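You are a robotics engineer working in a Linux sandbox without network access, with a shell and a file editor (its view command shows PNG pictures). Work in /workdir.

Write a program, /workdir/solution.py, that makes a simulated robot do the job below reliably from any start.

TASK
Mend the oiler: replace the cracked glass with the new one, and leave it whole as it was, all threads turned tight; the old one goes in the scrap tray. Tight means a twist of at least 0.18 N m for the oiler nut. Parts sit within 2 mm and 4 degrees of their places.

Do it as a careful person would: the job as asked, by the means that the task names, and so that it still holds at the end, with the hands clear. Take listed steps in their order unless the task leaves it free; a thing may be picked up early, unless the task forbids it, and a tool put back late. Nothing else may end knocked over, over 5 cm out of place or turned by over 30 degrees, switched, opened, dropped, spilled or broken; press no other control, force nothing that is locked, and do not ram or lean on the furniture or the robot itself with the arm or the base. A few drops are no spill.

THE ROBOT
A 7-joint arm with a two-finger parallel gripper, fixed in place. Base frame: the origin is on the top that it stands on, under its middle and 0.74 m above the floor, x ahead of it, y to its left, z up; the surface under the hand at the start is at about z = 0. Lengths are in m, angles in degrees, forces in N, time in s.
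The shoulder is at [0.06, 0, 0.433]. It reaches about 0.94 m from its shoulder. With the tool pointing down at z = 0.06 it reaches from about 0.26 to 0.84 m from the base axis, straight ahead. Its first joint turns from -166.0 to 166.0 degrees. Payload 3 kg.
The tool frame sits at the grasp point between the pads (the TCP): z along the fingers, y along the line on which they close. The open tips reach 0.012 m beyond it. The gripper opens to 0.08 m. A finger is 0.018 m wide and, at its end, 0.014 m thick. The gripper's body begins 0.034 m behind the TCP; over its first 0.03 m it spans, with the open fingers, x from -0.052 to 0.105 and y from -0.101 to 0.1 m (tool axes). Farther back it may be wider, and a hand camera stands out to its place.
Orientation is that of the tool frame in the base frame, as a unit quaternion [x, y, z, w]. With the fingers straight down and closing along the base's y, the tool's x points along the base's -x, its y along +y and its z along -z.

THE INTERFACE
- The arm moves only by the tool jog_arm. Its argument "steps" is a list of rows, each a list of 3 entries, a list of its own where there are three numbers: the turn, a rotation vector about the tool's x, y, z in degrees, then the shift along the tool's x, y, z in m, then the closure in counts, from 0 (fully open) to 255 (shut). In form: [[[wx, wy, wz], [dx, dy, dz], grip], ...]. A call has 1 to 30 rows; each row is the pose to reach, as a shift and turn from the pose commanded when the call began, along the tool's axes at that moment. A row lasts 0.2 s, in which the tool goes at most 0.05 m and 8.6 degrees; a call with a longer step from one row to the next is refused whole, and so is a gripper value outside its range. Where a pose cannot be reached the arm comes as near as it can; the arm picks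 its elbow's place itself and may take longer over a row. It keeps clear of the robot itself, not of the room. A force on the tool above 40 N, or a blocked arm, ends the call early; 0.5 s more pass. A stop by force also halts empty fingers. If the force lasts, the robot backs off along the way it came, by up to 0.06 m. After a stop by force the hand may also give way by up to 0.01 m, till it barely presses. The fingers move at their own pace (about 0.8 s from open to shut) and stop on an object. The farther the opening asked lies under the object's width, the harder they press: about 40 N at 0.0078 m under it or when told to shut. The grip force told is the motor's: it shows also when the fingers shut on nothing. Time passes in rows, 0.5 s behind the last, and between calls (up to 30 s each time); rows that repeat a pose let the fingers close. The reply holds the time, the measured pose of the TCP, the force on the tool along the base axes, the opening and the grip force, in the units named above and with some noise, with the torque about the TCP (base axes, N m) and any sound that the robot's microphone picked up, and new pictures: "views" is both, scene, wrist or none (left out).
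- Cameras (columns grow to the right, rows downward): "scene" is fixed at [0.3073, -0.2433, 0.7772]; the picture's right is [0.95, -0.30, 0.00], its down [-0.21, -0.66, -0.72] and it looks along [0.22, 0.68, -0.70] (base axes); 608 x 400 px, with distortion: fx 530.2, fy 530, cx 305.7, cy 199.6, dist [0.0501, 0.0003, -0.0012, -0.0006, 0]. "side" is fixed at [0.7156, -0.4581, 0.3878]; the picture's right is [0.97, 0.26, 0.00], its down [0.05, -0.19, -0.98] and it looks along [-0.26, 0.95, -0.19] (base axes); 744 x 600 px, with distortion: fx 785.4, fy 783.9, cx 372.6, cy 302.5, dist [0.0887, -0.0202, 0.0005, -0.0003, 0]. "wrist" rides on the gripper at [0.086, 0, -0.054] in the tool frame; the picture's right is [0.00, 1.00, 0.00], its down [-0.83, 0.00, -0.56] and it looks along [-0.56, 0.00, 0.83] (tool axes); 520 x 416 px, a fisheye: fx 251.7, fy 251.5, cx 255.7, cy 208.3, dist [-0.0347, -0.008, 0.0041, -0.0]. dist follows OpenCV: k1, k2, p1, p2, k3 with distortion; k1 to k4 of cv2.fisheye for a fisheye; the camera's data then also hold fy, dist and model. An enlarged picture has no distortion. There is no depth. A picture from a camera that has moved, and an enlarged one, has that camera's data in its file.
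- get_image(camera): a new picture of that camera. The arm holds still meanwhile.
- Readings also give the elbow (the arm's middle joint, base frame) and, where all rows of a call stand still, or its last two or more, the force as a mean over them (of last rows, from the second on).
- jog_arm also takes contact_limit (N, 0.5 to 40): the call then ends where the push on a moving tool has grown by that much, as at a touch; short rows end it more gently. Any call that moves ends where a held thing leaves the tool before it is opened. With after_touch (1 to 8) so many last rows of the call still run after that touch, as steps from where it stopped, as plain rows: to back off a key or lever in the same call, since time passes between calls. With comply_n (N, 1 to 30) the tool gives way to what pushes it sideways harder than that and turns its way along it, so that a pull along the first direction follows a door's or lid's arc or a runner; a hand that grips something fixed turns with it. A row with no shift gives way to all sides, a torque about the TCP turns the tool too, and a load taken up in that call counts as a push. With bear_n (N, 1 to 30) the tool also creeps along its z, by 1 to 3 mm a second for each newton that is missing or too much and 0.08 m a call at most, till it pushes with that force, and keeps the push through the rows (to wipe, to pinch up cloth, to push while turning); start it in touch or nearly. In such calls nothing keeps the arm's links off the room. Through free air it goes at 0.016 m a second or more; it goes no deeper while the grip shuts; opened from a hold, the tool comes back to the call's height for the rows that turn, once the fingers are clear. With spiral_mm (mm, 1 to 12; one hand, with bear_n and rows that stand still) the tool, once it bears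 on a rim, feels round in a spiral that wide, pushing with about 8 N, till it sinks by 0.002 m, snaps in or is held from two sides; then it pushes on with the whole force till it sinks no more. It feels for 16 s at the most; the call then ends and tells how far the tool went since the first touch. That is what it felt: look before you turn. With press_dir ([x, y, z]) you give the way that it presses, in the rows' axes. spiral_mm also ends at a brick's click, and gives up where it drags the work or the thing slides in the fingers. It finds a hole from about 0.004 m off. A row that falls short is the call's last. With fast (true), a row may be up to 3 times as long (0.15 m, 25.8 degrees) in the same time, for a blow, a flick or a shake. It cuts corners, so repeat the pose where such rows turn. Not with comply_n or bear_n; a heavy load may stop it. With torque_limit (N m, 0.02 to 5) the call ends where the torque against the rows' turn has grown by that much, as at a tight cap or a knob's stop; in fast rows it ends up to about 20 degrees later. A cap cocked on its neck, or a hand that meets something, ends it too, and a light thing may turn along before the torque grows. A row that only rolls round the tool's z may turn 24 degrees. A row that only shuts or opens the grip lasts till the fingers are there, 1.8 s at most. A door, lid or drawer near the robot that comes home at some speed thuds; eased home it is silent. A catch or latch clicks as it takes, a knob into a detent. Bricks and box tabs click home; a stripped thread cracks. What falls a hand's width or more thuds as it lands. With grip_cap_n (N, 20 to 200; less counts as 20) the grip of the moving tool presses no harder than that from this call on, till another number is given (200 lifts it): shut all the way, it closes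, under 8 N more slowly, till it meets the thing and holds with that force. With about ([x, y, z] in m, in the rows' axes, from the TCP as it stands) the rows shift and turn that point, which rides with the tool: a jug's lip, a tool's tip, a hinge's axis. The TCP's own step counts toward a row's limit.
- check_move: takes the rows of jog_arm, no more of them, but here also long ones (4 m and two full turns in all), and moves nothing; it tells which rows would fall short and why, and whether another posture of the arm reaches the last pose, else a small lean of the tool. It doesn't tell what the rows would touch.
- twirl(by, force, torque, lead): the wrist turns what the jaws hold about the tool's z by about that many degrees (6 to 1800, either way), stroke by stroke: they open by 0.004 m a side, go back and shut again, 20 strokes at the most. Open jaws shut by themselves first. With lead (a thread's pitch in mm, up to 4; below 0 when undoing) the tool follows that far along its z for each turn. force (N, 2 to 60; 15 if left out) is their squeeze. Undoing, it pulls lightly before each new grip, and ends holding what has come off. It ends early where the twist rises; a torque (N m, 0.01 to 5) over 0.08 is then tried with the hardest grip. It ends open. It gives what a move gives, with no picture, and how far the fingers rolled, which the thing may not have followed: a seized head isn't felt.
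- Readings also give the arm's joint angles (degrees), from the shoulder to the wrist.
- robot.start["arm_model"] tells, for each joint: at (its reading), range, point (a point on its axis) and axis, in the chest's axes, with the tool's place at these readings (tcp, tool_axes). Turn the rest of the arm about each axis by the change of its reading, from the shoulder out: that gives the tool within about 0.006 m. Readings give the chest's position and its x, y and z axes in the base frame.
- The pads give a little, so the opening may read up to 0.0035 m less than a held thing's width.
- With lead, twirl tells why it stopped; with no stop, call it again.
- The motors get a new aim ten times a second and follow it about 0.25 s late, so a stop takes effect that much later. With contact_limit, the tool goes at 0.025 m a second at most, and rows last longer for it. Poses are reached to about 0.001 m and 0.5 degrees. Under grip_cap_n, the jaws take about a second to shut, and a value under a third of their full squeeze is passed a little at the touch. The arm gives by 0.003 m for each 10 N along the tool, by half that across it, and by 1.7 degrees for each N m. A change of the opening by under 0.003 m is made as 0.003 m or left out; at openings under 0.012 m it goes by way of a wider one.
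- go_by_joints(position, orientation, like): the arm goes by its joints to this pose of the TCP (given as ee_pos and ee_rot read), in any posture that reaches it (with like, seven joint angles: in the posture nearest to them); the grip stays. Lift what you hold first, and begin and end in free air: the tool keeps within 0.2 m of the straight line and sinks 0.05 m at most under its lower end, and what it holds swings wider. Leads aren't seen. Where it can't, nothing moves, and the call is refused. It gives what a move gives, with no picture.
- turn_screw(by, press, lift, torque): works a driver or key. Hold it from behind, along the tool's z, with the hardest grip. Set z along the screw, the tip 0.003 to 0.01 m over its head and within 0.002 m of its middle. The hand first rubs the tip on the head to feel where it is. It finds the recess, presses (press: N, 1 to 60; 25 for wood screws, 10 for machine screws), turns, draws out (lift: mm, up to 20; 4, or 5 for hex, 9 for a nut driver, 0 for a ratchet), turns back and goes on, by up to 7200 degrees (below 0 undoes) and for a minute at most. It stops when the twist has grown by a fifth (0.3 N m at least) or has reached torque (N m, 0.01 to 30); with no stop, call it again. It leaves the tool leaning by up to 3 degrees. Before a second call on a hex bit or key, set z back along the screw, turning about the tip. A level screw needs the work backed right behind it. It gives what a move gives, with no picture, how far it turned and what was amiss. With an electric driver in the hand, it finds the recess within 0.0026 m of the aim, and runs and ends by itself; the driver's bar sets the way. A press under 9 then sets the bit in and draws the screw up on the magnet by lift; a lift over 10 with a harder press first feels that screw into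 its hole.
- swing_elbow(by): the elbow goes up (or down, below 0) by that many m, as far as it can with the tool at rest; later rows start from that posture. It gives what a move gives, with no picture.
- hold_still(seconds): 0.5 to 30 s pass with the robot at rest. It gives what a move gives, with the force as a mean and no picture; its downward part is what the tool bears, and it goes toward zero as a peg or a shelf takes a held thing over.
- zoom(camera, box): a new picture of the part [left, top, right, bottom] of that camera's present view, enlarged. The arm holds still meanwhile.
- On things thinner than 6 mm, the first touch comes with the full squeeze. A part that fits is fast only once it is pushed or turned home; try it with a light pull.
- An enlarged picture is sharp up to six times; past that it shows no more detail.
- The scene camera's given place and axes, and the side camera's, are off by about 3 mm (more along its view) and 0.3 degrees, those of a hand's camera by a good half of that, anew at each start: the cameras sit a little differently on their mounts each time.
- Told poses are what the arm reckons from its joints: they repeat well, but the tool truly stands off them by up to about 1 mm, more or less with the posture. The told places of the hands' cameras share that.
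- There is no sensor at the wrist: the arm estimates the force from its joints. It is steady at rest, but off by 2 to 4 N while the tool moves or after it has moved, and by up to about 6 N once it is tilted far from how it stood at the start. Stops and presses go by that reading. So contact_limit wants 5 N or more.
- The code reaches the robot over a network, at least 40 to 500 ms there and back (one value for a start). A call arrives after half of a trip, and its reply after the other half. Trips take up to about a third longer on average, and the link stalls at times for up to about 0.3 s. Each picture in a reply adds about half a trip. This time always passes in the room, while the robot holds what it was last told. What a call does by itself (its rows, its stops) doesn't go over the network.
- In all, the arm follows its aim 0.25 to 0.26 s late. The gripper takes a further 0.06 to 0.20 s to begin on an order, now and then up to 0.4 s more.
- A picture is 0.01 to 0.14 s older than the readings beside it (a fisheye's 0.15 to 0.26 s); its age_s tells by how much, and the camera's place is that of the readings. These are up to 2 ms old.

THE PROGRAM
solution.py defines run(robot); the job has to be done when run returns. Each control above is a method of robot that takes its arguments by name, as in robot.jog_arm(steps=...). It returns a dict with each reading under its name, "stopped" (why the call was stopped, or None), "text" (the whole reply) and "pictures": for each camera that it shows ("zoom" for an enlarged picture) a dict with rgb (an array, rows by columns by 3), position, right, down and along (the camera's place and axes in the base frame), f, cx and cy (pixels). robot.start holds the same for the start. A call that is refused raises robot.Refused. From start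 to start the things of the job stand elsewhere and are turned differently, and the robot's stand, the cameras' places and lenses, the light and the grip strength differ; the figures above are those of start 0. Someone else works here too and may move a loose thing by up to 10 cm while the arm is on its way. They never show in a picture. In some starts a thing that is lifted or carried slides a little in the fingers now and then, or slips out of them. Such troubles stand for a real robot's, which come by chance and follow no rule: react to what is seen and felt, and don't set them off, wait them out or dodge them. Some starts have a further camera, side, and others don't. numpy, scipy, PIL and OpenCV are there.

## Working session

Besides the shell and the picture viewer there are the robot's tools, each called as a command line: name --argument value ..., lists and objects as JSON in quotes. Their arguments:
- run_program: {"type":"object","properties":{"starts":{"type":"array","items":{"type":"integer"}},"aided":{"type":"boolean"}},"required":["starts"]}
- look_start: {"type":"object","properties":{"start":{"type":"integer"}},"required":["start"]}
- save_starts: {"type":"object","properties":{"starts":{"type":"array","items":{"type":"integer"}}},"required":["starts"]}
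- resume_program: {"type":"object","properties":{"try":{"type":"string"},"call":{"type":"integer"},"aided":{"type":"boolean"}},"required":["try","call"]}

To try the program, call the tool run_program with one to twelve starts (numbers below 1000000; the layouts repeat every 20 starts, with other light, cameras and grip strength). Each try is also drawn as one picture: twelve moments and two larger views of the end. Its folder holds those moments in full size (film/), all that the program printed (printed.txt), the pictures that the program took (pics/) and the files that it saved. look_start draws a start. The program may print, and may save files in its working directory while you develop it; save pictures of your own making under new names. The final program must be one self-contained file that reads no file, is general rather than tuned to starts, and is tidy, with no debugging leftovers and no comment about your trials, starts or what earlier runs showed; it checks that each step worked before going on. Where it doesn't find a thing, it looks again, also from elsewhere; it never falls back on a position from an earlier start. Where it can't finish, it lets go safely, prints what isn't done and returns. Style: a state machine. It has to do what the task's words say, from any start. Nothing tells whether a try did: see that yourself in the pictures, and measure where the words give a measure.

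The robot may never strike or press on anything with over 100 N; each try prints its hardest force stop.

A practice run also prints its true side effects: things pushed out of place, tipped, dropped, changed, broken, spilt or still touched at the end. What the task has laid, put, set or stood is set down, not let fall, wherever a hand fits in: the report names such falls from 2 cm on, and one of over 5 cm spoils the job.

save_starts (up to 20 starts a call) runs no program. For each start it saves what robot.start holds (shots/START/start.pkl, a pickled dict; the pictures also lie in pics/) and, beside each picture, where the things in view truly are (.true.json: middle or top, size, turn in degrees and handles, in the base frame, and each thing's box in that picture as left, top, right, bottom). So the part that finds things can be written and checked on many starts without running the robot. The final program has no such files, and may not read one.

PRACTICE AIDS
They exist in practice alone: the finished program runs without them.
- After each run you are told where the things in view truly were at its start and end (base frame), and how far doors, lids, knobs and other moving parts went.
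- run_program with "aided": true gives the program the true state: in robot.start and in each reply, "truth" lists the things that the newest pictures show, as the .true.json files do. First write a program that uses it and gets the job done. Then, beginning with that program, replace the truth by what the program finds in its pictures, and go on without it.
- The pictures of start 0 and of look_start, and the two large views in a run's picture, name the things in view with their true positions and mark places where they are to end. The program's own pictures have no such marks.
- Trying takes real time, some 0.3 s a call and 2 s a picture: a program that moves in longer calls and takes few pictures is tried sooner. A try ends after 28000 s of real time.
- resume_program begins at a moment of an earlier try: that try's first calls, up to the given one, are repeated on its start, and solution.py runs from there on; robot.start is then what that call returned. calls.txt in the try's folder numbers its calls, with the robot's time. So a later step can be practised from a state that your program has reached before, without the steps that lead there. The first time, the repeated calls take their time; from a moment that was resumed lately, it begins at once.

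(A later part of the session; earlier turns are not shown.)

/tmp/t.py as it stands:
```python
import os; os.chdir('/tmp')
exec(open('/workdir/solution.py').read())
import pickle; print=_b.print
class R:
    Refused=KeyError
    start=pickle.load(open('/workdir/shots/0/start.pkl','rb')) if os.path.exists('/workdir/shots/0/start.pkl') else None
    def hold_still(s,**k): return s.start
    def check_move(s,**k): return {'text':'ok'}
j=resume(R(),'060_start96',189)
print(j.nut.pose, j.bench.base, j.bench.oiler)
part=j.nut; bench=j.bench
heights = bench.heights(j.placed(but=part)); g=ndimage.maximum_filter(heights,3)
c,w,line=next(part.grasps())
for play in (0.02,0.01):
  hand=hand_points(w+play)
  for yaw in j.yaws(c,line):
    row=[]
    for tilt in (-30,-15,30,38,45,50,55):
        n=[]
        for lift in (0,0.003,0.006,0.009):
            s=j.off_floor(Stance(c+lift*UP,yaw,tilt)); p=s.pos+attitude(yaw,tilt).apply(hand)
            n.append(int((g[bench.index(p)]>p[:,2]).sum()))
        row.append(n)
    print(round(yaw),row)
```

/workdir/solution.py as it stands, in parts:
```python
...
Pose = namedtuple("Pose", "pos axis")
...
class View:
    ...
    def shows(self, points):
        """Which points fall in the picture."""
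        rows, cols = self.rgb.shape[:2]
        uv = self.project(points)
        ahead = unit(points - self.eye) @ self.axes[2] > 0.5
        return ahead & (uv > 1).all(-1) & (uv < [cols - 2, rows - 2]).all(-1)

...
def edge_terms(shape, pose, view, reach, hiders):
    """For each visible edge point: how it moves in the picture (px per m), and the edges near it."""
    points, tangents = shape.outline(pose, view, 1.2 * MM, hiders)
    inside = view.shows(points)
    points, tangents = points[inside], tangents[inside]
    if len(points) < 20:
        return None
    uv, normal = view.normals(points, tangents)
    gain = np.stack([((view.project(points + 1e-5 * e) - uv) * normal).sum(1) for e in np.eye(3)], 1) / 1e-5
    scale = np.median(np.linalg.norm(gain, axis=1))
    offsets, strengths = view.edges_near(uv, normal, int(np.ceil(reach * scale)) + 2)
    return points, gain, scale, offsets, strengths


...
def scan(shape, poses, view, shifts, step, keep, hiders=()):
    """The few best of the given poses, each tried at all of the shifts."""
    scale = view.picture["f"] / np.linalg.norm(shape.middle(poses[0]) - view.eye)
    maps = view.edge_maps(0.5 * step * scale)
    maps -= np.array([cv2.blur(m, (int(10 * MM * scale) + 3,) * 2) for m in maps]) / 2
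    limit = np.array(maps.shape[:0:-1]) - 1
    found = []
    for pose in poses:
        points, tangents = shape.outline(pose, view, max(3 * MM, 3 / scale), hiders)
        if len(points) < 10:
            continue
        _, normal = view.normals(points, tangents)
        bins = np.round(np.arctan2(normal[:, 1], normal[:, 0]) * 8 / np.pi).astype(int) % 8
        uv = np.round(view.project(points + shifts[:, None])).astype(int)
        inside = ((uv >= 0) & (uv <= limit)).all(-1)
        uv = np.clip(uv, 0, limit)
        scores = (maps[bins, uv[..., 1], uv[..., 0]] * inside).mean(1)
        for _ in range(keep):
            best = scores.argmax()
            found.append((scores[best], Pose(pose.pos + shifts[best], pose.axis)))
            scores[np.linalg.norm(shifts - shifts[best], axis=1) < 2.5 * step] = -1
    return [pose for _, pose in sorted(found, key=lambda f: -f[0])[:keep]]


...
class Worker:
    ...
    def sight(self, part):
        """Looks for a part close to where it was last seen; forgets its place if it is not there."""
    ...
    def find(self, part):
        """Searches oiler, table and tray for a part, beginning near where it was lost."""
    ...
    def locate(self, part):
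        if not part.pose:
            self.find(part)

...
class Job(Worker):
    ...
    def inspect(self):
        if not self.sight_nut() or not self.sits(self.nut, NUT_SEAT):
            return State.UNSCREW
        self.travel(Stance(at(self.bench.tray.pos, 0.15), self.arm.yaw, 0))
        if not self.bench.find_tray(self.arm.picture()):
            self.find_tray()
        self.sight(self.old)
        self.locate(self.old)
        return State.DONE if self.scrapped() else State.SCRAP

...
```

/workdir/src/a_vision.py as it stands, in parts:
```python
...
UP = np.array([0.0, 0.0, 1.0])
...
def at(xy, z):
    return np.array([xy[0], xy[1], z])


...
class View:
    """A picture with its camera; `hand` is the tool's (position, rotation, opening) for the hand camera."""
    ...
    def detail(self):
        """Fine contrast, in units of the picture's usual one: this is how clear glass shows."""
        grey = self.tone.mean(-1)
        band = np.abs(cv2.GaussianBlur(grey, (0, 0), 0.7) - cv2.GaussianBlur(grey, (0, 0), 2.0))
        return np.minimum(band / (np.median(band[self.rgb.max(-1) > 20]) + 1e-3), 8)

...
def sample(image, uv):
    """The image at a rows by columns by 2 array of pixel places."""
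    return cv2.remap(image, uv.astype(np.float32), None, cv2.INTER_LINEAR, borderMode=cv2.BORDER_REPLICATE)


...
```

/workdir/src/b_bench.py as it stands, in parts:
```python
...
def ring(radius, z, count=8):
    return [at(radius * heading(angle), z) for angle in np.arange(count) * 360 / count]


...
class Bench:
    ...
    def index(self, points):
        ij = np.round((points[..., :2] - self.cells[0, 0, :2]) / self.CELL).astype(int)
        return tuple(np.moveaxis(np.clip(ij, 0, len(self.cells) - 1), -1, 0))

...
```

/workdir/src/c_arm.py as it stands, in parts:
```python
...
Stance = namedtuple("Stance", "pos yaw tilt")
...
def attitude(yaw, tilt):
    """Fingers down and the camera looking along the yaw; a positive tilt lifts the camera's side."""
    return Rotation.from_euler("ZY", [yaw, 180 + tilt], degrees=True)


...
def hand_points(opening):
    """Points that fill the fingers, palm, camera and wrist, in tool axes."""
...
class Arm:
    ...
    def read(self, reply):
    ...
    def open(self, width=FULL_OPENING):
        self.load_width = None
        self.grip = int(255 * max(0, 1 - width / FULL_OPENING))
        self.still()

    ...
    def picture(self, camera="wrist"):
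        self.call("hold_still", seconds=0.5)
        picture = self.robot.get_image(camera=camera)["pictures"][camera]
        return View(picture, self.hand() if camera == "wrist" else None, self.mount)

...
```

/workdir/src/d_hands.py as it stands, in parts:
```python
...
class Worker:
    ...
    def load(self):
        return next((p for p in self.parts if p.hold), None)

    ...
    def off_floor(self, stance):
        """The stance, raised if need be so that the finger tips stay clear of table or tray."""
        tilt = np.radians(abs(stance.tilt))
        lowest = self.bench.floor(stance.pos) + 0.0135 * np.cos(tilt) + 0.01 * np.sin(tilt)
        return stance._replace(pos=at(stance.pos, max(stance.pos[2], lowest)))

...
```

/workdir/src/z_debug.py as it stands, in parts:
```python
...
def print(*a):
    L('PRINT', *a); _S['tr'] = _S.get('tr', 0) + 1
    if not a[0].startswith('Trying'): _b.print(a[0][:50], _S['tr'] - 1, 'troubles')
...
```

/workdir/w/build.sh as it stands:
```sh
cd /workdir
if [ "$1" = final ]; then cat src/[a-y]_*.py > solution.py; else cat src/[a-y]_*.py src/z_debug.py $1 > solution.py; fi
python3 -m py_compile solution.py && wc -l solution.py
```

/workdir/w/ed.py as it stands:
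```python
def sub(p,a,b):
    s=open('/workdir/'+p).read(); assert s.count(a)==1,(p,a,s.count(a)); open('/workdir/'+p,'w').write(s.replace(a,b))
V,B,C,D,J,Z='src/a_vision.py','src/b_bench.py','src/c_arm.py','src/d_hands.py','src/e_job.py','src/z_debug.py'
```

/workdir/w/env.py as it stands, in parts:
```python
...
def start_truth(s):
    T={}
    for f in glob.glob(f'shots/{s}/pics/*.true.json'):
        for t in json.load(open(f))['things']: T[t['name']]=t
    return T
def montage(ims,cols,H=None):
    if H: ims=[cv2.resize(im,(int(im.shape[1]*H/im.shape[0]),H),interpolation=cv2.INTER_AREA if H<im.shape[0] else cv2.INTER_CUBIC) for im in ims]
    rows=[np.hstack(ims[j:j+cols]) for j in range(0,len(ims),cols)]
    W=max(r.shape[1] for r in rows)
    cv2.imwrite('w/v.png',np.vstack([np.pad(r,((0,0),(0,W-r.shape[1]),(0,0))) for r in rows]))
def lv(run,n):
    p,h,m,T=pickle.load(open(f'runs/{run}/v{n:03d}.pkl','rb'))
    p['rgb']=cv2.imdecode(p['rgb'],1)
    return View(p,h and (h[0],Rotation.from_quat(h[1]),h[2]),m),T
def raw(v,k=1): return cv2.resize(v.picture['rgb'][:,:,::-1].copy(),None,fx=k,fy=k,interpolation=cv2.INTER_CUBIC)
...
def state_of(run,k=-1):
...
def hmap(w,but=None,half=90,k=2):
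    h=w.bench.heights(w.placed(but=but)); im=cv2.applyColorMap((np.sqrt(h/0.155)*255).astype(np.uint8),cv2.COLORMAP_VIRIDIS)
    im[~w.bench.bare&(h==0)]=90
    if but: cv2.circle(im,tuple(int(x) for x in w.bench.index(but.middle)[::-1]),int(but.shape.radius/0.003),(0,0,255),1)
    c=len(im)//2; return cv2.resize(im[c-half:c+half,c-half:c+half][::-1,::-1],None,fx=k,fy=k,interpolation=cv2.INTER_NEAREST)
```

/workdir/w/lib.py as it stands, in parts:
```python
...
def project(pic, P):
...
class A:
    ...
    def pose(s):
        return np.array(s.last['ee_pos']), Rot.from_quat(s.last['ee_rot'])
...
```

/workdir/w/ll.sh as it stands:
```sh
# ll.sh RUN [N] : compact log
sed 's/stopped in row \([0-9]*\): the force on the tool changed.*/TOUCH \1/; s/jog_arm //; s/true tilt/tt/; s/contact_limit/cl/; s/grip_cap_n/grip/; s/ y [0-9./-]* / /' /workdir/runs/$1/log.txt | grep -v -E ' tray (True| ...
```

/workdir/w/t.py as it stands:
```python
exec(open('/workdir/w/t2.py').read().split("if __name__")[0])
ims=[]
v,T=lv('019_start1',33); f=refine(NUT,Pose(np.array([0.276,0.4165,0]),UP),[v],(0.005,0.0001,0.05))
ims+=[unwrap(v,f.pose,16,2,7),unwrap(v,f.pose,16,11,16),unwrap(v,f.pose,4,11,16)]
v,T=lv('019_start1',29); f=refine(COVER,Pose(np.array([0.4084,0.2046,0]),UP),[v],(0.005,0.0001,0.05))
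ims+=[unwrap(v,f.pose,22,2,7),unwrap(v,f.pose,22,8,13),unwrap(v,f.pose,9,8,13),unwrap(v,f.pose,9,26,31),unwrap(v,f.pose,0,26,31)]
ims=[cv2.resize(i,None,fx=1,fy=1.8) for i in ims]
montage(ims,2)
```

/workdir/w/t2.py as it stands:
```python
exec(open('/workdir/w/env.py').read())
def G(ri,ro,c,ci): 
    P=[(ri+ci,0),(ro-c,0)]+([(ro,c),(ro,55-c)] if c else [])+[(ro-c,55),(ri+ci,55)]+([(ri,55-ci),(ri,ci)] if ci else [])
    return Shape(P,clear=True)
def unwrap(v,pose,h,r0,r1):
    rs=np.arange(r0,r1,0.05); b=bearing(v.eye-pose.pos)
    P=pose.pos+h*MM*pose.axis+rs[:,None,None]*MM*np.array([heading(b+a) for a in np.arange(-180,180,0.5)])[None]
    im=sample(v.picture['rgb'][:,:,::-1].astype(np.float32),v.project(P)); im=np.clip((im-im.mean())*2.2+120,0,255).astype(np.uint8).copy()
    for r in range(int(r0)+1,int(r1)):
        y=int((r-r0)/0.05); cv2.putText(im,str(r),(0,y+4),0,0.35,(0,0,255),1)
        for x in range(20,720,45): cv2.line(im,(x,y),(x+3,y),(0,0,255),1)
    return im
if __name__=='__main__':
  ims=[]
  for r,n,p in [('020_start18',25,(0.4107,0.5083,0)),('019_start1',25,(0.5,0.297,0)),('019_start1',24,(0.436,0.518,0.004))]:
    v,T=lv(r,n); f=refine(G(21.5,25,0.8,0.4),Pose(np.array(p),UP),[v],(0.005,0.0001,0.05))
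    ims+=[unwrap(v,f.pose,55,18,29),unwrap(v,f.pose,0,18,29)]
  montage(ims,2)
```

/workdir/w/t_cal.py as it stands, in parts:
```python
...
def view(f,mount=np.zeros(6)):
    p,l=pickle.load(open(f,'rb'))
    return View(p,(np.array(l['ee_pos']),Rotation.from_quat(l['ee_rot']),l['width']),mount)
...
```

```bash
cd /workdir && python3 - <<'E'
s=open('/tmp/t.py').read()
s=s[:s.index('for play')]+'''
np.set_printoptions(precision=0,suppress=True,linewidth=200)
hand=hand_points(w+0.02)
for yaw,tilt in((-72,50),(-90,45)):
    s=j.off_floor(Stance(c+0.006*UP,yaw,tilt)); p=s.pos+attitude(yaw,tilt).apply(hand)
    m=g[bench.index(p)]>p[:,2]
    print(np.c_[hand[m],(p-bench.oiler)[m],g[bench.index(p)][m]].T*1000)
'''
exec(s)
E
```

```text
Pose(pos=array([0.47254964, 0.13522288, 0.02102236]), axis=array([-4.55571426e-04,  6.37125145e-01, -7.70760236e-01])) Pose(pos=array([0.45001909, 0.1781925 , 0.        ]), axis=array([0.99992236, 0.01246097, 0.        ])) [0.45001909 0.1781925  0.        ]
[[ -9.  -9.  -9.  -9.   0.   9.   9.   0.   9.   9.   0.]
 [ 24.  31.  38. -24. -24. -24. -24. -31. -31. -31. -38.]
 [ 12.  12.  12.  12.  12.   1.  12.  12.   1.  12.  12.]
 [ 44.  51.  58.  -1.  -3.  -2.  -5. -10.  -9. -12. -16.]
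 [-25. -23. -20. -39. -34. -37. -28. -36. -39. -31. -38.]
 [  3.   3.   3.   3.  10.  24.  17.  10.  24.  17.  10.]
 [ 10.  10.  10.  45.  45.  45.  74.  45.  45.  74.  45.]]
[[  0.   0.   0.  -9.   0.   0.   9.   9.   9.  -9.   0.   0.   9.   9.   9.  -9.   0.   0.   9.   9.   9.  10.]
 [ 24.  31.  38. -24. -24. -24. -24. -24. -24. -31. -31. -31. -31. -31. -31. -38. -38. -38. -38. -38. -38. -34.]
 [ 12.  12.  12.  12.   1.  12. -10.   1.  12.  12.   1.  12. -10.   1.  12.  12.   1.  12. -10.   1.  12. -14.]
 [ 47.  54.  61.  -1.  -1.  -1.  -1.  -1.  -1.  -8.  -8.  -8.  -8.  -8.  -8. -15. -15. -15. -15. -15. -15. -11.]
 [-27. -27. -27. -33. -35. -27. -36. -28. -20. -33. -35. -27. -36. -28. -20. -33. -35. -27. -36. -28. -20. -38.]
 [  9.   9.   9.   3.  17.   9.  31.  23.  16.   3.  17.   9.  31.  23.  16.   3.  17.   9.  31.  23.  16.  35.]
 [ 10.  10.  10.  45.  45.  74.  45.  74.  74.  45.  45.  74.  45.  74.  74.  45.  45.  74.  45.  74.  74.  45.]]
```

```bash
cd /workdir && python3 - <<'E'
exec(open('w/ed.py').read())
sub(J,'''        self.sight(self.old)
        self.locate(self.old)
''','''        if not (self.old.pose and self.sight(self.old)):
            self.find(self.old)
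''')
sub(V,'''            best = scores.argmax()
            found.append((scores[best], Pose(pose.pos + shifts[best], pose.axis)))
            scores[np.linalg.norm(shifts - shifts[best], axis=1) < 2.5 * step] = -1''','''            top = scores.argmax()
            found.append((scores[top], Pose(pose.pos + shifts[top], pose.axis)))
            scores[np.linalg.norm(shifts - shifts[top], axis=1) < 2.5 * step] = -1''')
sub(V,'''        inside = ((uv >= 0) & (uv <= limit)).all(-1)''','''        shown = ((uv >= 0) & (uv <= limit)).all(-1)''')
sub(V,'''uv[..., 0]] * inside)''','''uv[..., 0]] * shown)''')
sub(V,'''    inside = view.shows(points)
    points, tangents = points[inside], tangents[inside]''','''    shown = view.shows(points)
    points, tangents = points[shown], tangents[shown]''')
E
sh w/build.sh final; awk 'length>120{print FILENAME": "FNR": "length}' src/[a-y]*.py; python3 -m pyflakes solution.py 2>&1 | head; python3 - <<'E'
import re,ast
s=open('/workdir/solution.py').read()
names=set()
for n in ast.walk(ast.parse(s)):
    if isinstance(n,(ast.FunctionDef,ast.ClassDef)): names.add(n.name)
    if isinstance(n,ast.Name) and isinstance(n.ctx,ast.Store): names.add(n.id)
    if isinstance(n,ast.Attribute) and isinstance(n.ctx,ast.Store): names.add(n.attr)
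print([n for n in names if len(re.findall(r'\b'+n+r'\b',s))<2])
E
sh w/build.sh
```

```text
1508 solution.py
python3.13: No module named pyflakes
['tighten', 'park_nut', 'fit_nut', 'survey', 'find_oiler', 'fit_glass', 'inspect', 'screw_down', 'park_cover', 'fit_cover', 'gather']
1589 solution.py
```

run_program --starts '[200,201,202,203,204,205,206,207,208,209,212,213]' --aided true

```text
start 200: the program ran to its end; ended at 767 s after 278 calls; force stops 0; side effects: none; picture: runs/075_start200/film.png
truly, at the start (base frame, m): glass middle [0.751, 0.271, 0.028], turned -65.0 degrees; oiler cover middle [0.55, 0.228, 0.128], turned 0.0 degrees; oiler nut middle [0.55, 0.228, 0.147], turned 0.0 degrees; cracked glass middle [0.55, 0.228, 0.096], turned 0.0 degrees; scrap tray top [0.45, 0.384, 0.004], turned 0.0 degrees; scrap tray middle [0.45, 0.384, 0.011], turned 0.0 degrees
truly, at the end (base frame, m): glass middle [0.55, 0.228, 0.096], turned -65.0 degrees; oiler cover middle [0.551, 0.228, 0.128], turned -1.0 degrees; oiler nut middle [0.55, 0.228, 0.147], turned -145.0 degrees; cracked glass middle [0.452, 0.38, 0.032], turned 0.0 degrees; scrap tray top [0.45, 0.384, 0.004], turned 0.0 degrees; scrap tray middle [0.45, 0.384, 0.011], turned 0.0 degrees
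The oiler is mended, its nut took 0.29 N m, and th 0 troubles

start 201: the program ran to its end; ended at 806 s after 318 calls; force stops 0; side effects: none; picture: runs/075_start201/film.png
truly, at the start (base frame, m): glass middle [0.5, 0.297, 0.028], turned 47.0 degrees; oiler cover middle [0.409, 0.369, 0.128], turned -135.0 degrees; oiler nut middle [0.409, 0.369, 0.147], turned -135.0 degrees; cracked glass middle [0.409, 0.369, 0.096], turned -135.0 degrees; scrap tray top [0.436, 0.519, 0.004], turned -172.0 degrees; folding rule middle [0.359, -0.204, 0.017], turned -128.0 degrees
truly, at the end (base frame, m): glass middle [0.409, 0.369, 0.096], turned 47.0 degrees; oiler cover middle [0.409, 0.37, 0.128], turned -143.0 degrees; oiler nut middle [0.409, 0.369, 0.147], turned 159.0 degrees; cracked glass middle [0.437, 0.514, 0.032], turned -135.0 degrees; scrap tray top [0.436, 0.519, 0.004], turned -172.0 degrees; scrap tray middle [0.436, 0.519, 0.011], turned -172.0 degrees
The oiler is mended, its nut took 0.33 N m, and th 3 troubles

start 202: the program ran to its end; ended at 668 s after 278 calls; force stops 0; side effects: none; picture: runs/075_start202/film.png
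truly, at the start (base frame, m): glass middle [0.727, 0.184, 0.028], turned 72.0 degrees; oiler cover middle [0.55, 0.178, 0.128], turned 0.0 degrees; oiler nut middle [0.55, 0.178, 0.147], turned 0.0 degrees; cracked glass middle [0.55, 0.178, 0.096], turned 0.0 degrees; scrap tray top [0.302, 0.209, 0.004], turned 28.0 degrees; scrap tray middle [0.302, 0.209, 0.011], turned 28.0 degrees
truly, at the end (base frame, m): glass middle [0.55, 0.178, 0.096], turned 72.0 degrees; oiler cover middle [0.55, 0.178, 0.128], turned -31.0 degrees; oiler nut middle [0.55, 0.178, 0.147], turned -123.0 degrees; cracked glass middle [0.307, 0.208, 0.032], turned 72.0 degrees; scrap tray top [0.302, 0.209, 0.004], turned 28.0 degrees; scrap tray middle [0.302, 0.209, 0.011], turned 28.0 degrees
The oiler is mended, its nut took 0.28 N m, and th 0 troubles

start 203: the program ran to its end; ended at 733 s after 321 calls; force stops 0; side effects: none; picture: runs/075_start203/film.png
truly, at the start (base frame, m): glass middle [0.42, 0.271, 0.028], turned 115.0 degrees; oiler cover middle [0.5, 0.178, 0.128], turned 0.0 degrees; oiler nut middle [0.5, 0.178, 0.147], turned 0.0 degrees; cracked glass middle [0.5, 0.178, 0.096], turned 0.0 degrees; scrap tray top [0.345, 0.088, 0.004], turned -15.0 degrees; scrap tray middle [0.345, 0.088, 0.011], turned -15.0 degrees
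truly, at the end (base frame, m): glass middle [0.501, 0.178, 0.096], turned 115.0 degrees; oiler cover middle [0.501, 0.178, 0.128], turned 6.0 degrees; oiler nut middle [0.5, 0.178, 0.147], turned -116.0 degrees; cracked glass middle [0.35, 0.09, 0.032], turned -5.0 degrees; scrap tray top [0.345, 0.088, 0.004], turned -15.0 degrees; scrap tray middle [0.345, 0.088, 0.011], turned -15.0 degrees
The oiler is mended, its nut took 0.28 N m, and th 2 troubles

start 204: the program ran to its end; ended at 733 s after 268 calls; force stops 0; side effects: none; picture: runs/075_start204/film.png
truly, at the start (base frame, m): glass middle [0.551, -0.015, 0.028], turned 128.0 degrees; oiler cover middle [0.55, 0.178, 0.128], turned 0.0 degrees; oiler nut middle [0.55, 0.178, 0.147], turned 0.0 degrees; cracked glass middle [0.55, 0.178, 0.096], turned 0.0 degrees; scrap tray top [0.473, 0.316, 0.004], turned -2.0 degrees; scrap tray middle [0.473, 0.316, 0.011], turned -2.0 degrees
truly, at the end (base frame, m): glass middle [0.55, 0.178, 0.096], turned 128.0 degrees; oiler cover middle [0.55, 0.178, 0.128], turned 0.0 degrees; oiler nut middle [0.55, 0.178, 0.147], turned -166.0 degrees; cracked glass middle [0.478, 0.314, 0.032], turned 0.0 degrees; scrap tray top [0.473, 0.316, 0.004], turned -2.0 degrees; scrap tray middle [0.473, 0.316, 0.011], turned -2.0 degrees
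The oiler is mended, its nut took 0.39 N m, and th 0 troubles

start 205: the program ran to its end; ended at 778 s after 274 calls; force stops 0; side effects: none; picture: runs/075_start205/film.png
truly, at the start (base frame, m): glass middle [0.329, 0.236, 0.028], turned 49.0 degrees; oiler cover middle [0.409, 0.369, 0.128], turned -135.0 degrees; oiler nut middle [0.409, 0.369, 0.147], turned -135.0 degrees; cracked glass middle [0.409, 0.369, 0.096], turned -135.0 degrees; scrap tray top [0.548, 0.542, 0.004], turned -100.0 degrees
truly, at the end (base frame, m): glass middle [0.409, 0.369, 0.096], turned 49.0 degrees; oiler cover middle [0.409, 0.369, 0.128], turned -153.0 degrees; oiler nut middle [0.409, 0.369, 0.147], turned -20.0 degrees; cracked glass middle [0.549, 0.542, 0.032], turned -135.0 degrees; scrap tray top [0.548, 0.542, 0.004], turned -100.0 degrees; scrap tray middle [0.548, 0.542, 0.011], turned -100.0 degrees
The oiler is mended, its nut took 0.32 N m, and th 0 troubles

start 206: the program ran to its end; ended at 764 s after 295 calls; force stops 0; side effects: none; picture: runs/075_start206/film.png
truly, at the start (base frame, m): glass middle [0.302, 0.504, 0.028], turned 34.0 degrees; oiler cover middle [0.157, 0.479, 0.128], turned 45.0 degrees; oiler nut middle [0.157, 0.479, 0.147], turned 45.0 degrees; cracked glass middle [0.157, 0.479, 0.096], turned 45.0 degrees; scrap tray top [0.104, 0.305, 0.004], turned 40.0 degrees
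truly, at the end (base frame, m): glass middle [0.157, 0.479, 0.096], turned 34.0 degrees; oiler cover middle [0.157, 0.48, 0.128], turned 40.0 degrees; oiler nut middle [0.157, 0.479, 0.147], turned -58.0 degrees; cracked glass middle [0.109, 0.31, 0.032], turned 99.0 degrees; scrap tray top [0.104, 0.305, 0.004], turned 40.0 degrees; scrap tray middle [0.104, 0.305, 0.011], turned 40.0 degrees
The oiler is mended, its nut took 0.29 N m, and th 0 troubles

start 207: the program ran to its end; ended at 644 s after 262 calls; force stops 0; side effects: none; picture: runs/075_start207/film.png
truly, at the start (base frame, m): glass middle [0.538, 0.36, 0.028], turned -76.0 degrees; oiler cover middle [0.479, 0.228, 0.128], turned -135.0 degrees; oiler nut middle [0.479, 0.228, 0.147], turned -135.0 degrees; cracked glass middle [0.479, 0.228, 0.096], turned -135.0 degrees; scrap tray top [0.671, 0.305, 0.004], turned -162.0 degrees
truly, at the end (base frame, m): glass middle [0.48, 0.228, 0.096], turned -76.0 degrees; oiler cover middle [0.48, 0.228, 0.128], turned -164.0 degrees; oiler nut middle [0.479, 0.228, 0.147], turned 167.0 degrees; cracked glass middle [0.672, 0.3, 0.032], turned -141.0 degrees; scrap tray top [0.671, 0.305, 0.004], turned -162.0 degrees; scrap tray middle [0.671, 0.305, 0.011], turned -162.0 degrees
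The oiler is mended, its nut took 0.28 N m, and th 0 troubles

start 208: the program ran to its end; ended at 711 s after 288 calls; force stops 0; side effects: none; picture: runs/075_start208/film.png
truly, at the start (base frame, m): glass middle [0.264, 0.389, 0.028], turned -93.0 degrees; oiler cover middle [0.409, 0.369, 0.128], turned -135.0 degrees; oiler nut middle [0.409, 0.369, 0.147], turned -135.0 degrees; cracked glass middle [0.409, 0.369, 0.096], turned -135.0 degrees; scrap tray top [0.51, 0.533, 0.004], turned -137.0 degrees
truly, at the end (base frame, m): glass middle [0.409, 0.37, 0.096], turned -93.0 degrees; oiler cover middle [0.409, 0.37, 0.128], turned -140.0 degrees; oiler nut middle [0.409, 0.369, 0.147], turned -43.0 degrees; cracked glass middle [0.513, 0.528, 0.032], turned -135.0 degrees; scrap tray top [0.51, 0.533, 0.004], turned -137.0 degrees; scrap tray middle [0.51, 0.533, 0.011], turned -137.0 degrees
The oiler is mended, its nut took 0.32 N m, and th 1 troubles

start 209: the program ran to its end; ended at 671 s after 267 calls; force stops 0; side effects: none; picture: runs/075_start209/film.png
truly, at the start (base frame, m): glass middle [0.239, 0.239, 0.028], turned -33.0 degrees; oiler cover middle [0.409, 0.298, 0.128], turned -135.0 degrees; oiler nut middle [0.409, 0.298, 0.147], turned -135.0 degrees; cracked glass middle [0.409, 0.298, 0.096], turned -135.0 degrees; scrap tray top [0.613, 0.337, 0.004], turned -98.0 degrees
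truly, at the end (base frame, m): glass middle [0.409, 0.298, 0.096], turned -33.0 degrees; oiler cover middle [0.409, 0.298, 0.128], turned -154.0 degrees; oiler nut middle [0.409, 0.298, 0.147], turned 152.0 degrees; cracked glass middle [0.609, 0.334, 0.032], turned -141.0 degrees; scrap tray top [0.613, 0.337, 0.004], turned -98.0 degrees; scrap tray middle [0.613, 0.337, 0.011], turned -98.0 degrees
The oiler is mended, its nut took 0.27 N m, and th 0 troubles

start 212: the program ran to its end; ended at 252 s after 68 calls; force stops 0; side effects: none; picture: runs/075_start212/film.png
truly, at the start (base frame, m): glass middle [0.33, 0.545, 0.028], turned 72.0 degrees; oiler cover middle [0.128, 0.55, 0.128], turned -90.0 degrees; oiler nut middle [0.128, 0.55, 0.147], turned -90.0 degrees; cracked glass middle [0.128, 0.55, 0.096], turned -90.0 degrees; scrap tray top [0.13, 0.783, 0.004], turned -73.0 degrees
truly, at the end (base frame, m): glass middle [0.33, 0.545, 0.028], turned 72.0 degrees; oiler cover middle [0.128, 0.55, 0.128], turned -90.0 degrees; oiler nut middle [0.128, 0.55, 0.155], turned -67.0 degrees; cracked glass middle [0.128, 0.55, 0.096], turned -90.0 degrees; scrap tray top [0.13, 0.783, 0.004], turned -73.0 degrees; scrap tray middle [0.13, 0.783, 0.011], turned -73.0 degrees
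Not done: lay the nut aside; lay the cover aside;  15 troubles

start 213: the program ran to its end; ended at 706 s after 286 calls; force stops 0; side effects: none; picture: runs/075_start213/film.png
truly, at the start (base frame, m): glass middle [0.686, 0.124, 0.028], turned -3.0 degrees; oiler cover middle [0.55, 0.072, 0.128], turned -180.0 degrees; oiler nut middle [0.55, 0.072, 0.147], turned -180.0 degrees; cracked glass middle [0.55, 0.072, 0.096], turned -180.0 degrees; scrap tray top [0.727, 0.006, 0.004], turned -178.0 degrees; folding rule middle [0.11, -0.298, 0.017], turned -173.0 degrees
truly, at the end (base frame, m): glass middle [0.55, 0.072, 0.096], turned -3.0 degrees; oiler cover middle [0.55, 0.072, 0.128], turned 143.0 degrees; oiler nut middle [0.55, 0.072, 0.147], turned 74.0 degrees; cracked glass middle [0.721, 0.007, 0.032], turned 177.0 degrees; scrap tray top [0.727, 0.006, 0.004], turned -178.0 degrees; scrap tray middle [0.727, 0.006, 0.011], turned -178.0 degrees
The oiler is mended, its nut took 0.35 N m, and th 0 troubles
```

```bash
cd /workdir && sh w/ll.sh 075_start212 40; cat runs/075_start212/joints.txt | tail -32 | cut -c1-120; grep -h PRINT runs/075_start20{1,3,8}/log.txt
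```

```text
   0.0 STATE FIND_OILER #0 cpu 0
   3.4 STATE SURVEY #7 cpu 2
  27.6  find new glass [128.3 549.6 0.0]
  33.5   v012 settle new glass score 0.55 ev 106 [182.3 728.3 28.6] lean 72.1 ERR [-172.0 192.8 9.0] tt 0
  33.5  oiler [128.3 549.6 0.0] base 52 mount [1.5 -2.3 -1.6] [-0.1 -0.0 -0.0] ERR [0.3 -0.4 0.0] tt 0
  33.5 STATE UNSCREW #32 cpu 9
  45.9   v013 settle nut score 0.84 ev 105 [128.5 549.3 139.6] lean 0.0 ERR [0.5 -0.7 0.6] tt 0
  45.9   nut yaw -90.0
 122.2    #41 twirl {'by': -1080, 'force': 40, 'lead': -1.25} [128.2 549.7 158.0] w 42.6 F [0.3, -0.7, 1.2] g 0.0 tz 0.01  
 122.2 STATE UNSCREW #41 cpu 10
 130.7   v014 settle nut score 0.86 ev 109 [128.7 549.4 142.7] lean 0.0 ERR [0.7 -0.6 0.7] tt 0
 130.7   nut yaw 84.0
 200.3    #50 twirl {'by': -1080, 'force': 40, 'lead': -1.25} [128.2 549.6 159.6] w 41.9 F [0.2, -0.9, 1.8] g 0.1 tz -0.05  
 200.3 STATE UNSCREW #50 cpu 11
 208.8   v015 settle nut score 0.87 ev 112 [128.5 549.4 145.6] lean 0.0 ERR [0.5 -0.6 0.6] tt 0
 208.8   nut yaw -97.0
 213.6    #59 {'grip': 200} [128.6 549.3 160.0] w 26.8 F [-1.8, -3.1, 1.2] g 34.6 tz 0.03  
 216.2    #60 {'cl': 10} [128.7 549.5 160.1] w 26.8 F [-0.5, -1.7, 1.1] g 33.9 tz 0.06  TOUCH 11
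 242.9    #65 twirl {'by': -1080, 'force': 40, 'lead': -1.25} [127.9 550.1 166.1] w 26.8 F [0.3, -0.6, -0.5] g 34.2 tz -0.05  it has come off its thre
 242.9 STATE PARK_NUT #65 cpu 12
 242.9   stance None
 242.9 PRINT Trying to lay the nut aside: there is no room to set the nut down.
 242.9   stance None
 242.9 PRINT Trying to lay the nut aside: there is no room to set the nut down.
 242.9   stance None
 242.9 PRINT Trying to lay the nut aside: there is no room to set the nut down.
 242.9   stance None
 242.9 PRINT Trying to lay the nut aside: there is no room to set the nut down.
 242.9   stance None
 242.9 PRINT Trying to lay the nut aside: there is no room to set the nut down.
 242.9   stance None
 242.9 PRINT Trying to lay the nut aside: there is no room to set the nut down.
 242.9   stance None
 242.9 PRINT Trying to lay the nut aside: there is no room to set the nut down.
 242.9   stance None
 242.9 PRINT Trying to lay the nut aside: there is no room to set the nut down.
 242.9   stance None
 242.9 PRINT Trying to lay the nut aside: there is no room to set the nut down.
 242.9   stance None
 242.9 PRINT Trying to lay the nut aside: there is no room to set the nut down.
#27 jog_arm [128.2 549.2 329.9] [30.2, 13.6, 54.1, 123.9, -14.5, 48.9, -124.8]
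#28 jog_arm [127.9 549.4 329.6] [30.2, 13.7, 54.0, 123.9, -14.6, 48.9, -124.7]
#33 jog_arm [127.9 549.8 330.7] [30.2, 13.6, 54.1, 123.8, -14.5, 49.0, -124.8]
#34 jog_arm [127.3 549.5 182.6] [43.5, 31.8, 37.8, 124.4, -34.5, 34.5, -111.4]
#35 jog_arm [128.4 550.0 183.6] [59.4, 26.9, 22.4, 125.5, -20.0, 31.0, -30.9]
#38 jog_arm [128.2 550.0 154.2] [61.0, 30.8, 20.3, 124.6, -22.7, 28.1, -29.1]
#39 jog_arm [128.3 548.8 154.4] [60.1, 30.8, 20.9, 124.9, -22.0, 27.7, -30.0]
#40 jog_arm [128.9 550.4 154.3] [60.9, 30.9, 20.3, 124.4, -22.7, 28.2, -29.2]
#41 twirl [128.2 549.7 158.0] [26.1, 48.9, 55.6, 120.8, -60.2, 45.1, -188.1]
#42 jog_arm [128.2 549.7 158.0] [26.1, 48.9, 55.6, 120.8, -60.2, 45.1, -188.1]
#43 jog_arm [128.3 549.9 184.0] [23.9, 46.1, 58.8, 121.9, -57.7, 46.5, -189.2]
#44 jog_arm [128.4 549.1 184.3] [49.7, 29.1, 31.6, 125.0, -27.5, 32.9, -26.1]
#47 jog_arm [127.5 550.1 156.7] [52.3, 32.7, 28.5, 124.0, -31.2, 30.2, -23.6]
#48 jog_arm [129.3 549.7 158.1] [52.1, 32.5, 28.6, 124.1, -31.0, 30.2, -23.8]
#49 jog_arm [128.4 549.3 157.0] [51.9, 32.7, 28.8, 124.0, -30.5, 30.4, -23.8]
#50 twirl [128.2 549.6 159.6] [26.2, 48.9, 56.1, 120.7, -61.5, 46.4, -185.9]
#51 jog_arm [128.2 549.6 159.5] [26.2, 48.9, 56.1, 120.7, -61.5, 46.4, -185.9]
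#52 jog_arm [128.6 549.1 187.5] [23.4, 46.5, 59.8, 121.7, -57.9, 48.3, -188.1]
#53 jog_arm [128.1 549.8 187.0] [48.9, 29.1, 32.6, 124.9, -28.6, 33.4, -25.4]
#56 jog_arm [127.8 549.8 160.1] [51.0, 32.6, 29.9, 123.9, -31.5, 31.1, -23.3]
#57 jog_arm [127.8 549.8 160.2] [51.0, 32.6, 29.9, 123.9, -31.6, 31.0, -23.3]
#58 jog_arm [129.2 549.7 160.1] [50.8, 32.6, 29.9, 124.0, -31.5, 31.0, -23.5]
#59 jog_arm [128.6 549.3 160.0] [50.8, 32.6, 30.0, 124.1, -31.5, 30.8, -23.5]
#60 jog_arm [128.7 549.5 160.1] [45.5, 34.6, 35.1, 123.5, -37.1, 32.7, -49.1]
#61 jog_arm [128.7 549.5 160.1] [45.5, 34.6, 35.1, 123.5, -37.1, 32.7, -49.1]
#62 jog_arm [128.2 549.3 160.7] [50.6, 32.5, 30.1, 124.2, -31.6, 30.7, -23.4]
#63 jog_arm [128.5 549.2 159.5] [50.9, 32.7, 30.0, 123.9, -31.7, 31.3, -23.4]
#64 jog_arm [128.1 550.2 160.6] [50.8, 32.6, 30.1, 124.0, -31.5, 30.8, -23.1]
#65 twirl [127.9 550.1 166.1] [25.1, 48.6, 57.2, 120.9, -60.4, 46.5, -186.7]
#66 jog_arm [128.0 550.2 161.6] [25.6, 49.1, 56.6, 120.7, -60.9, 46.2, -186.5]
#67 jog_arm [128.0 550.2 161.5] [25.6, 49.1, 56.6, 120.7, -60.9, 46.2, -186.5]
#68 jog_arm [127.9 549.4 330.0] [9.0, 36.5, 80.2, 121.4, -42.7, 59.7, -196.2]
 354.1 PRINT Trying to lay the cover aside: the part has slipped out of the fingers.
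 461.9 PRINT Trying to put the cover back: the part has slipped out of the fingers.
 546.0 PRINT Trying to set the nut on its thread: the part has slipped out of the fingers.
 805.8 PRINT The oiler is mended, its nut took 0.33 N m, and the old glass is in the tray.
 392.6 PRINT Trying to put the cover back: the part has slipped out of the fingers.
 427.0 PRINT Trying to put the cover back: the part has slipped out of the fingers.
 732.5 PRINT The oiler is mended, its nut took 0.28 N m, and the old glass is in the tray.
 447.2 PRINT Trying to set the nut on its thread: the part has slipped out of the fingers.
 710.7 PRINT The oiler is mended, its nut took 0.32 N m, and the old glass is in the tray.
```

View /workdir/runs/075_start212/film.png

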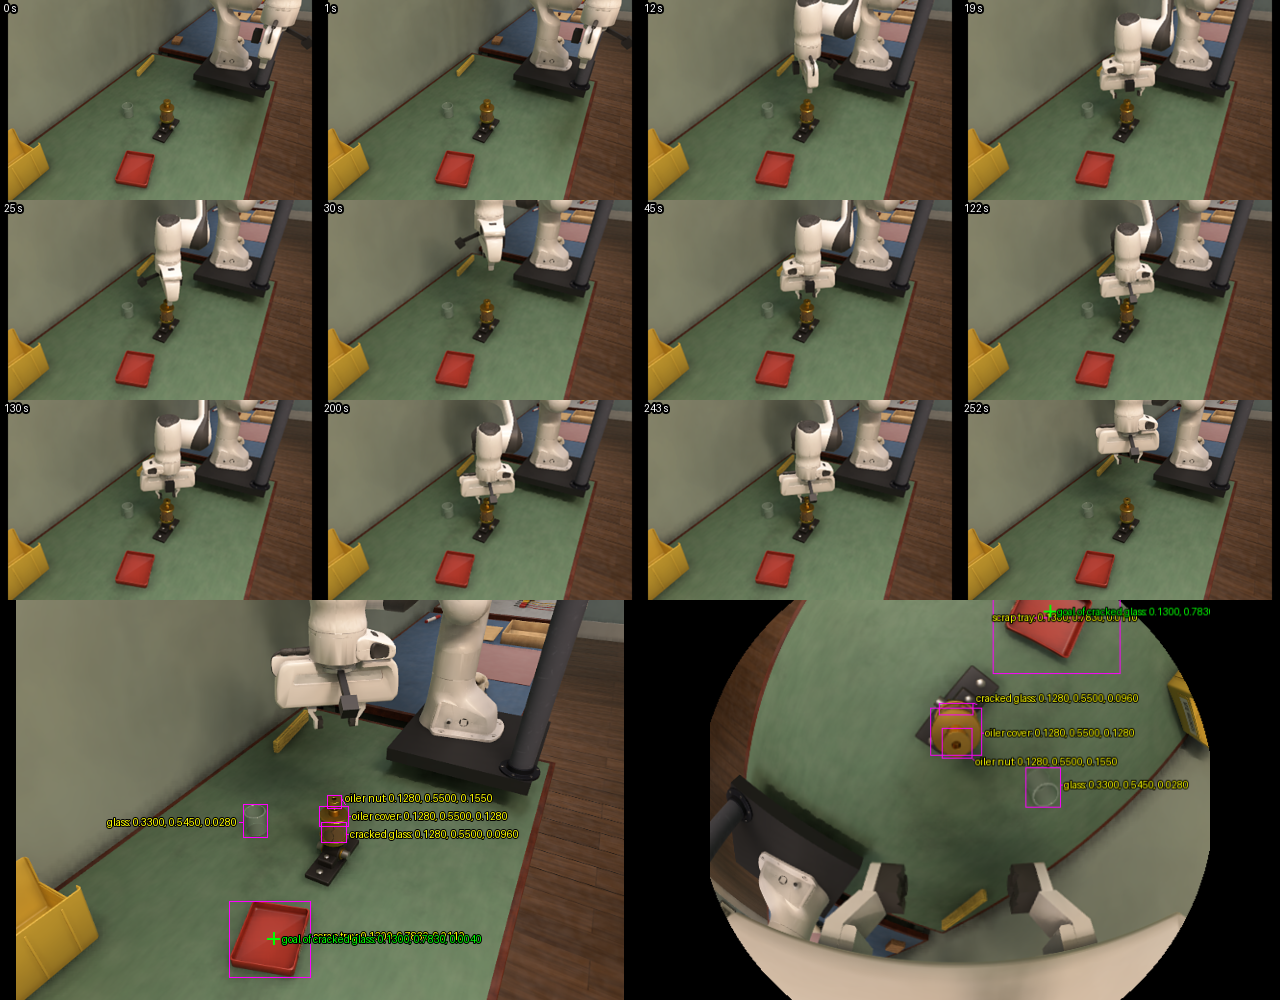

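```bash
cd /workdir && ls runs/075_start212/v0* | tr '\n' ' '; python3 - <<'E'
exec(open('w/env.py').read())
w=state_of('075_start212')
ims=[]
for n in range(1,13):
    v,T=lv('075_start212',n)
    if v.picture.get('model')=='fisheye':
        print(n,v.eye,v.green.mean())
        if n>3:
            ims+=[raw(v),np.dstack([v.green*255]*3).astype(np.uint8),np.dstack([v.detail()*30]*3).astype(np.uint8)]
            hsv=cv2.cvtColor(v.rgb/255,cv2.COLOR_RGB2HSV); print(hsv[100,150],hsv[200,200],hsv[100,350])
v,T=lv('075_start212',12)
ims+=[raw(v),hmap(w,half=160,k=1)]
montage(ims,3,360)
E
```

```text
runs/075_start212/v001.pkl runs/075_start212/v002.pkl runs/075_start212/v003.pkl runs/075_start212/v004.pkl runs/075_start212/v005.pkl runs/075_start212/v006.pkl runs/075_start212/v007.pkl runs/075_start212/v008.pkl runs/075_start212/v009.pkl runs/075_start212/v010.pkl runs/075_start212/v011.pkl runs/075_start212/v012.pkl runs/075_start212/v013.pkl runs/075_start212/v014.pkl runs/075_start212/v015.pkl 2 [-0.25  0.46  0.42] 0.03619637573964497
5 [0.06 0.5  0.39] 0.030459504437869822
[53.64  0.39  0.39] [53.89  0.34  0.42] [54.9   0.33  0.58]
11 [0.2  0.6  0.39] 0.026876849112426035
[50.95  0.35  0.51] [57.76  0.33  0.46] [55.52  0.37  0.34]
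```

View /workdir/w/v.png

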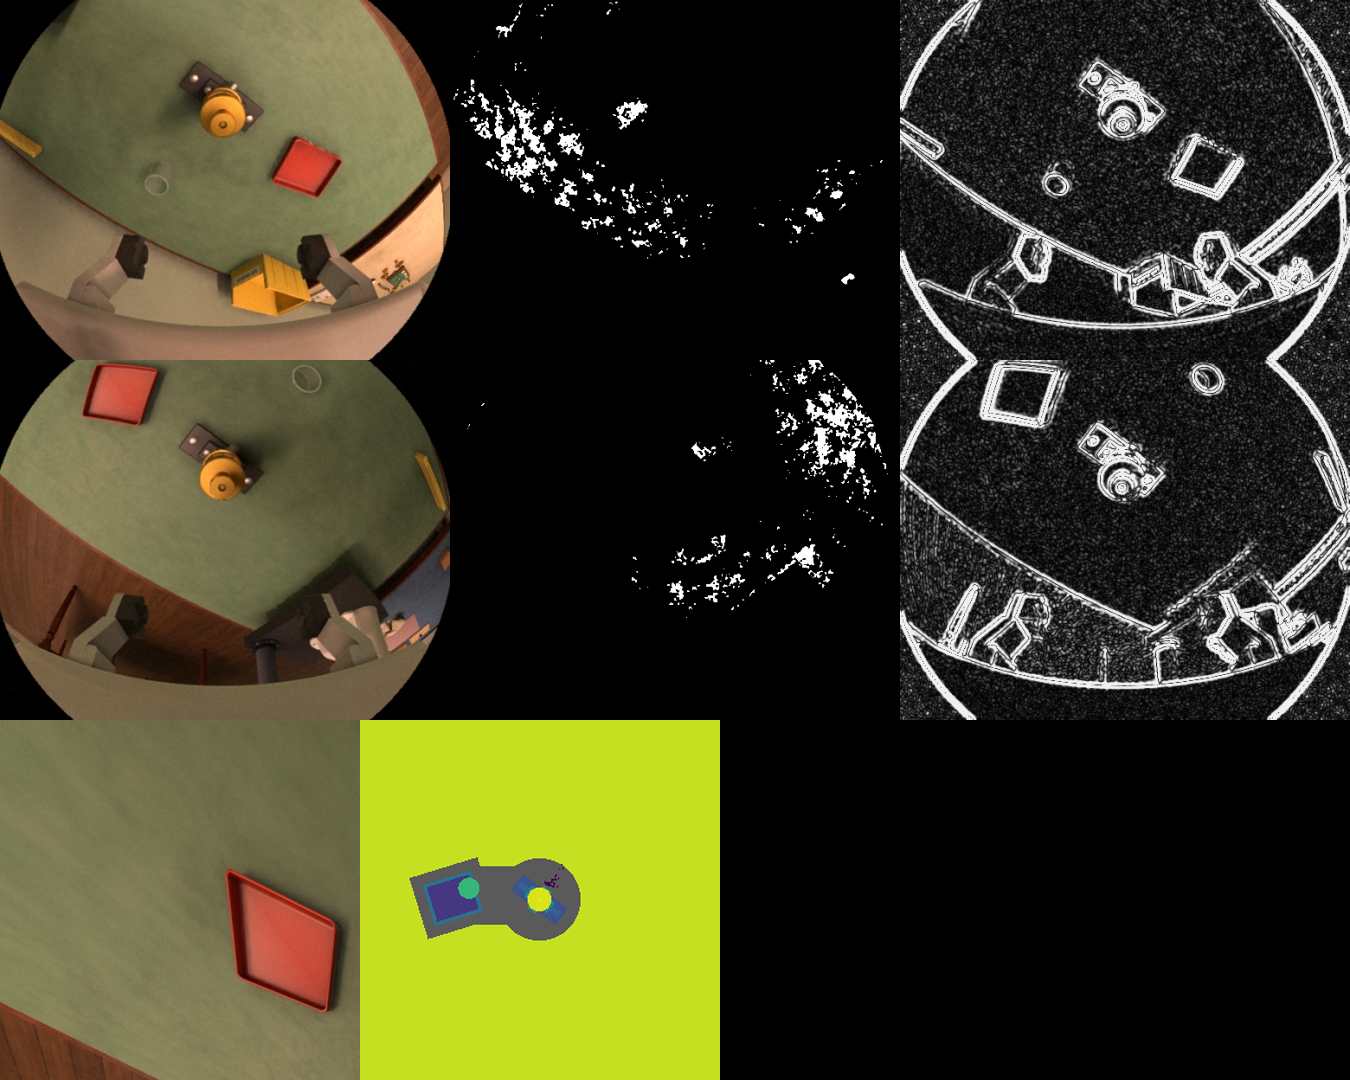

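```bash
cd /workdir && ls shots | wc -l; ls shots | sort -n | tr '\n' ' '; cat > w/cast.py <<'E'
exec(open('w/env.py').read())
rows=[]
for s in sorted(int(x) for x in os.listdir('shots')):
    st=pickle.load(open(f'shots/{s}/start.pkl','rb')); T=start_truth(s)
    if 'oiler nut' not in T: print('no',s); continue
    o=at(T['oiler nut']['centre'],0)
    for c,p in st['pictures'].items():
        v=View(p); pts=o+np.array([ring(r,0,40) for r in (0.1,0.12,0.14)])
        m=v.shows(pts)
        if m.mean()<0.6: continue
        col=np.median(sample(v.rgb,v.project(pts))[m],0)
        h=cv2.cvtColor(col[None,None]/255,cv2.COLOR_RGB2HSV)[0,0]
        rows.append((s,c,*np.log(col[[0,2]]/col[1]),*h))
pickle.dump(rows,open('w/cast.pkl','wb'))
for c in ('scene','side','wrist'):
    a=np.array([r[2:] for r in rows if r[1]==c]); print(c,len(a)); print(np.percentile(a,[0,3,10,50,90,97,100],axis=0).T)
E
python3 w/cast.py
```

```text
41
0 1 2 3 4 5 6 7 8 9 10 11 12 13 14 15 16 17 18 19 92 1005 1006 1010 1011 1012 1018 1019 1025 1026 1030 1031 1032 1038 1039 1046 1050 1052 1072 1092 1112 scene 40
[[ -0.28  -0.21  -0.19  -0.14  -0.08  -0.06  -0.04]
 [ -0.4   -0.39  -0.37  -0.32  -0.27  -0.26  -0.23]
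 [ 67.4   72.59  74.65  88.69 100.21 105.98 122.92]
 [  0.21   0.23   0.24   0.27   0.31   0.32   0.33]
 [  0.37   0.38   0.38   0.44   0.57   0.6    0.66]]
side 37
[[ -0.23  -0.22  -0.21  -0.15  -0.12  -0.11  -0.1 ]
 [ -0.36  -0.36  -0.35  -0.32  -0.28  -0.23  -0.22]
 [ 79.43  80.54  84.57  91.43 102.55 108.57 118.67]
 [  0.2    0.21   0.25   0.28   0.29   0.3    0.31]
 [  0.36   0.37   0.38   0.44   0.53   0.57   0.61]]
wrist 37
[[ -0.22  -0.2   -0.19  -0.14  -0.1   -0.07  -0.07]
 [ -0.35  -0.35  -0.34  -0.32  -0.27  -0.22  -0.2 ]
 [ 74.61  75.47  81.16  90.38  99.1  110.64 123.16]
 [  0.19   0.2    0.23   0.27   0.29   0.29   0.29]
 [  0.36   0.38   0.39   0.45   0.56   0.58   0.63]]
```

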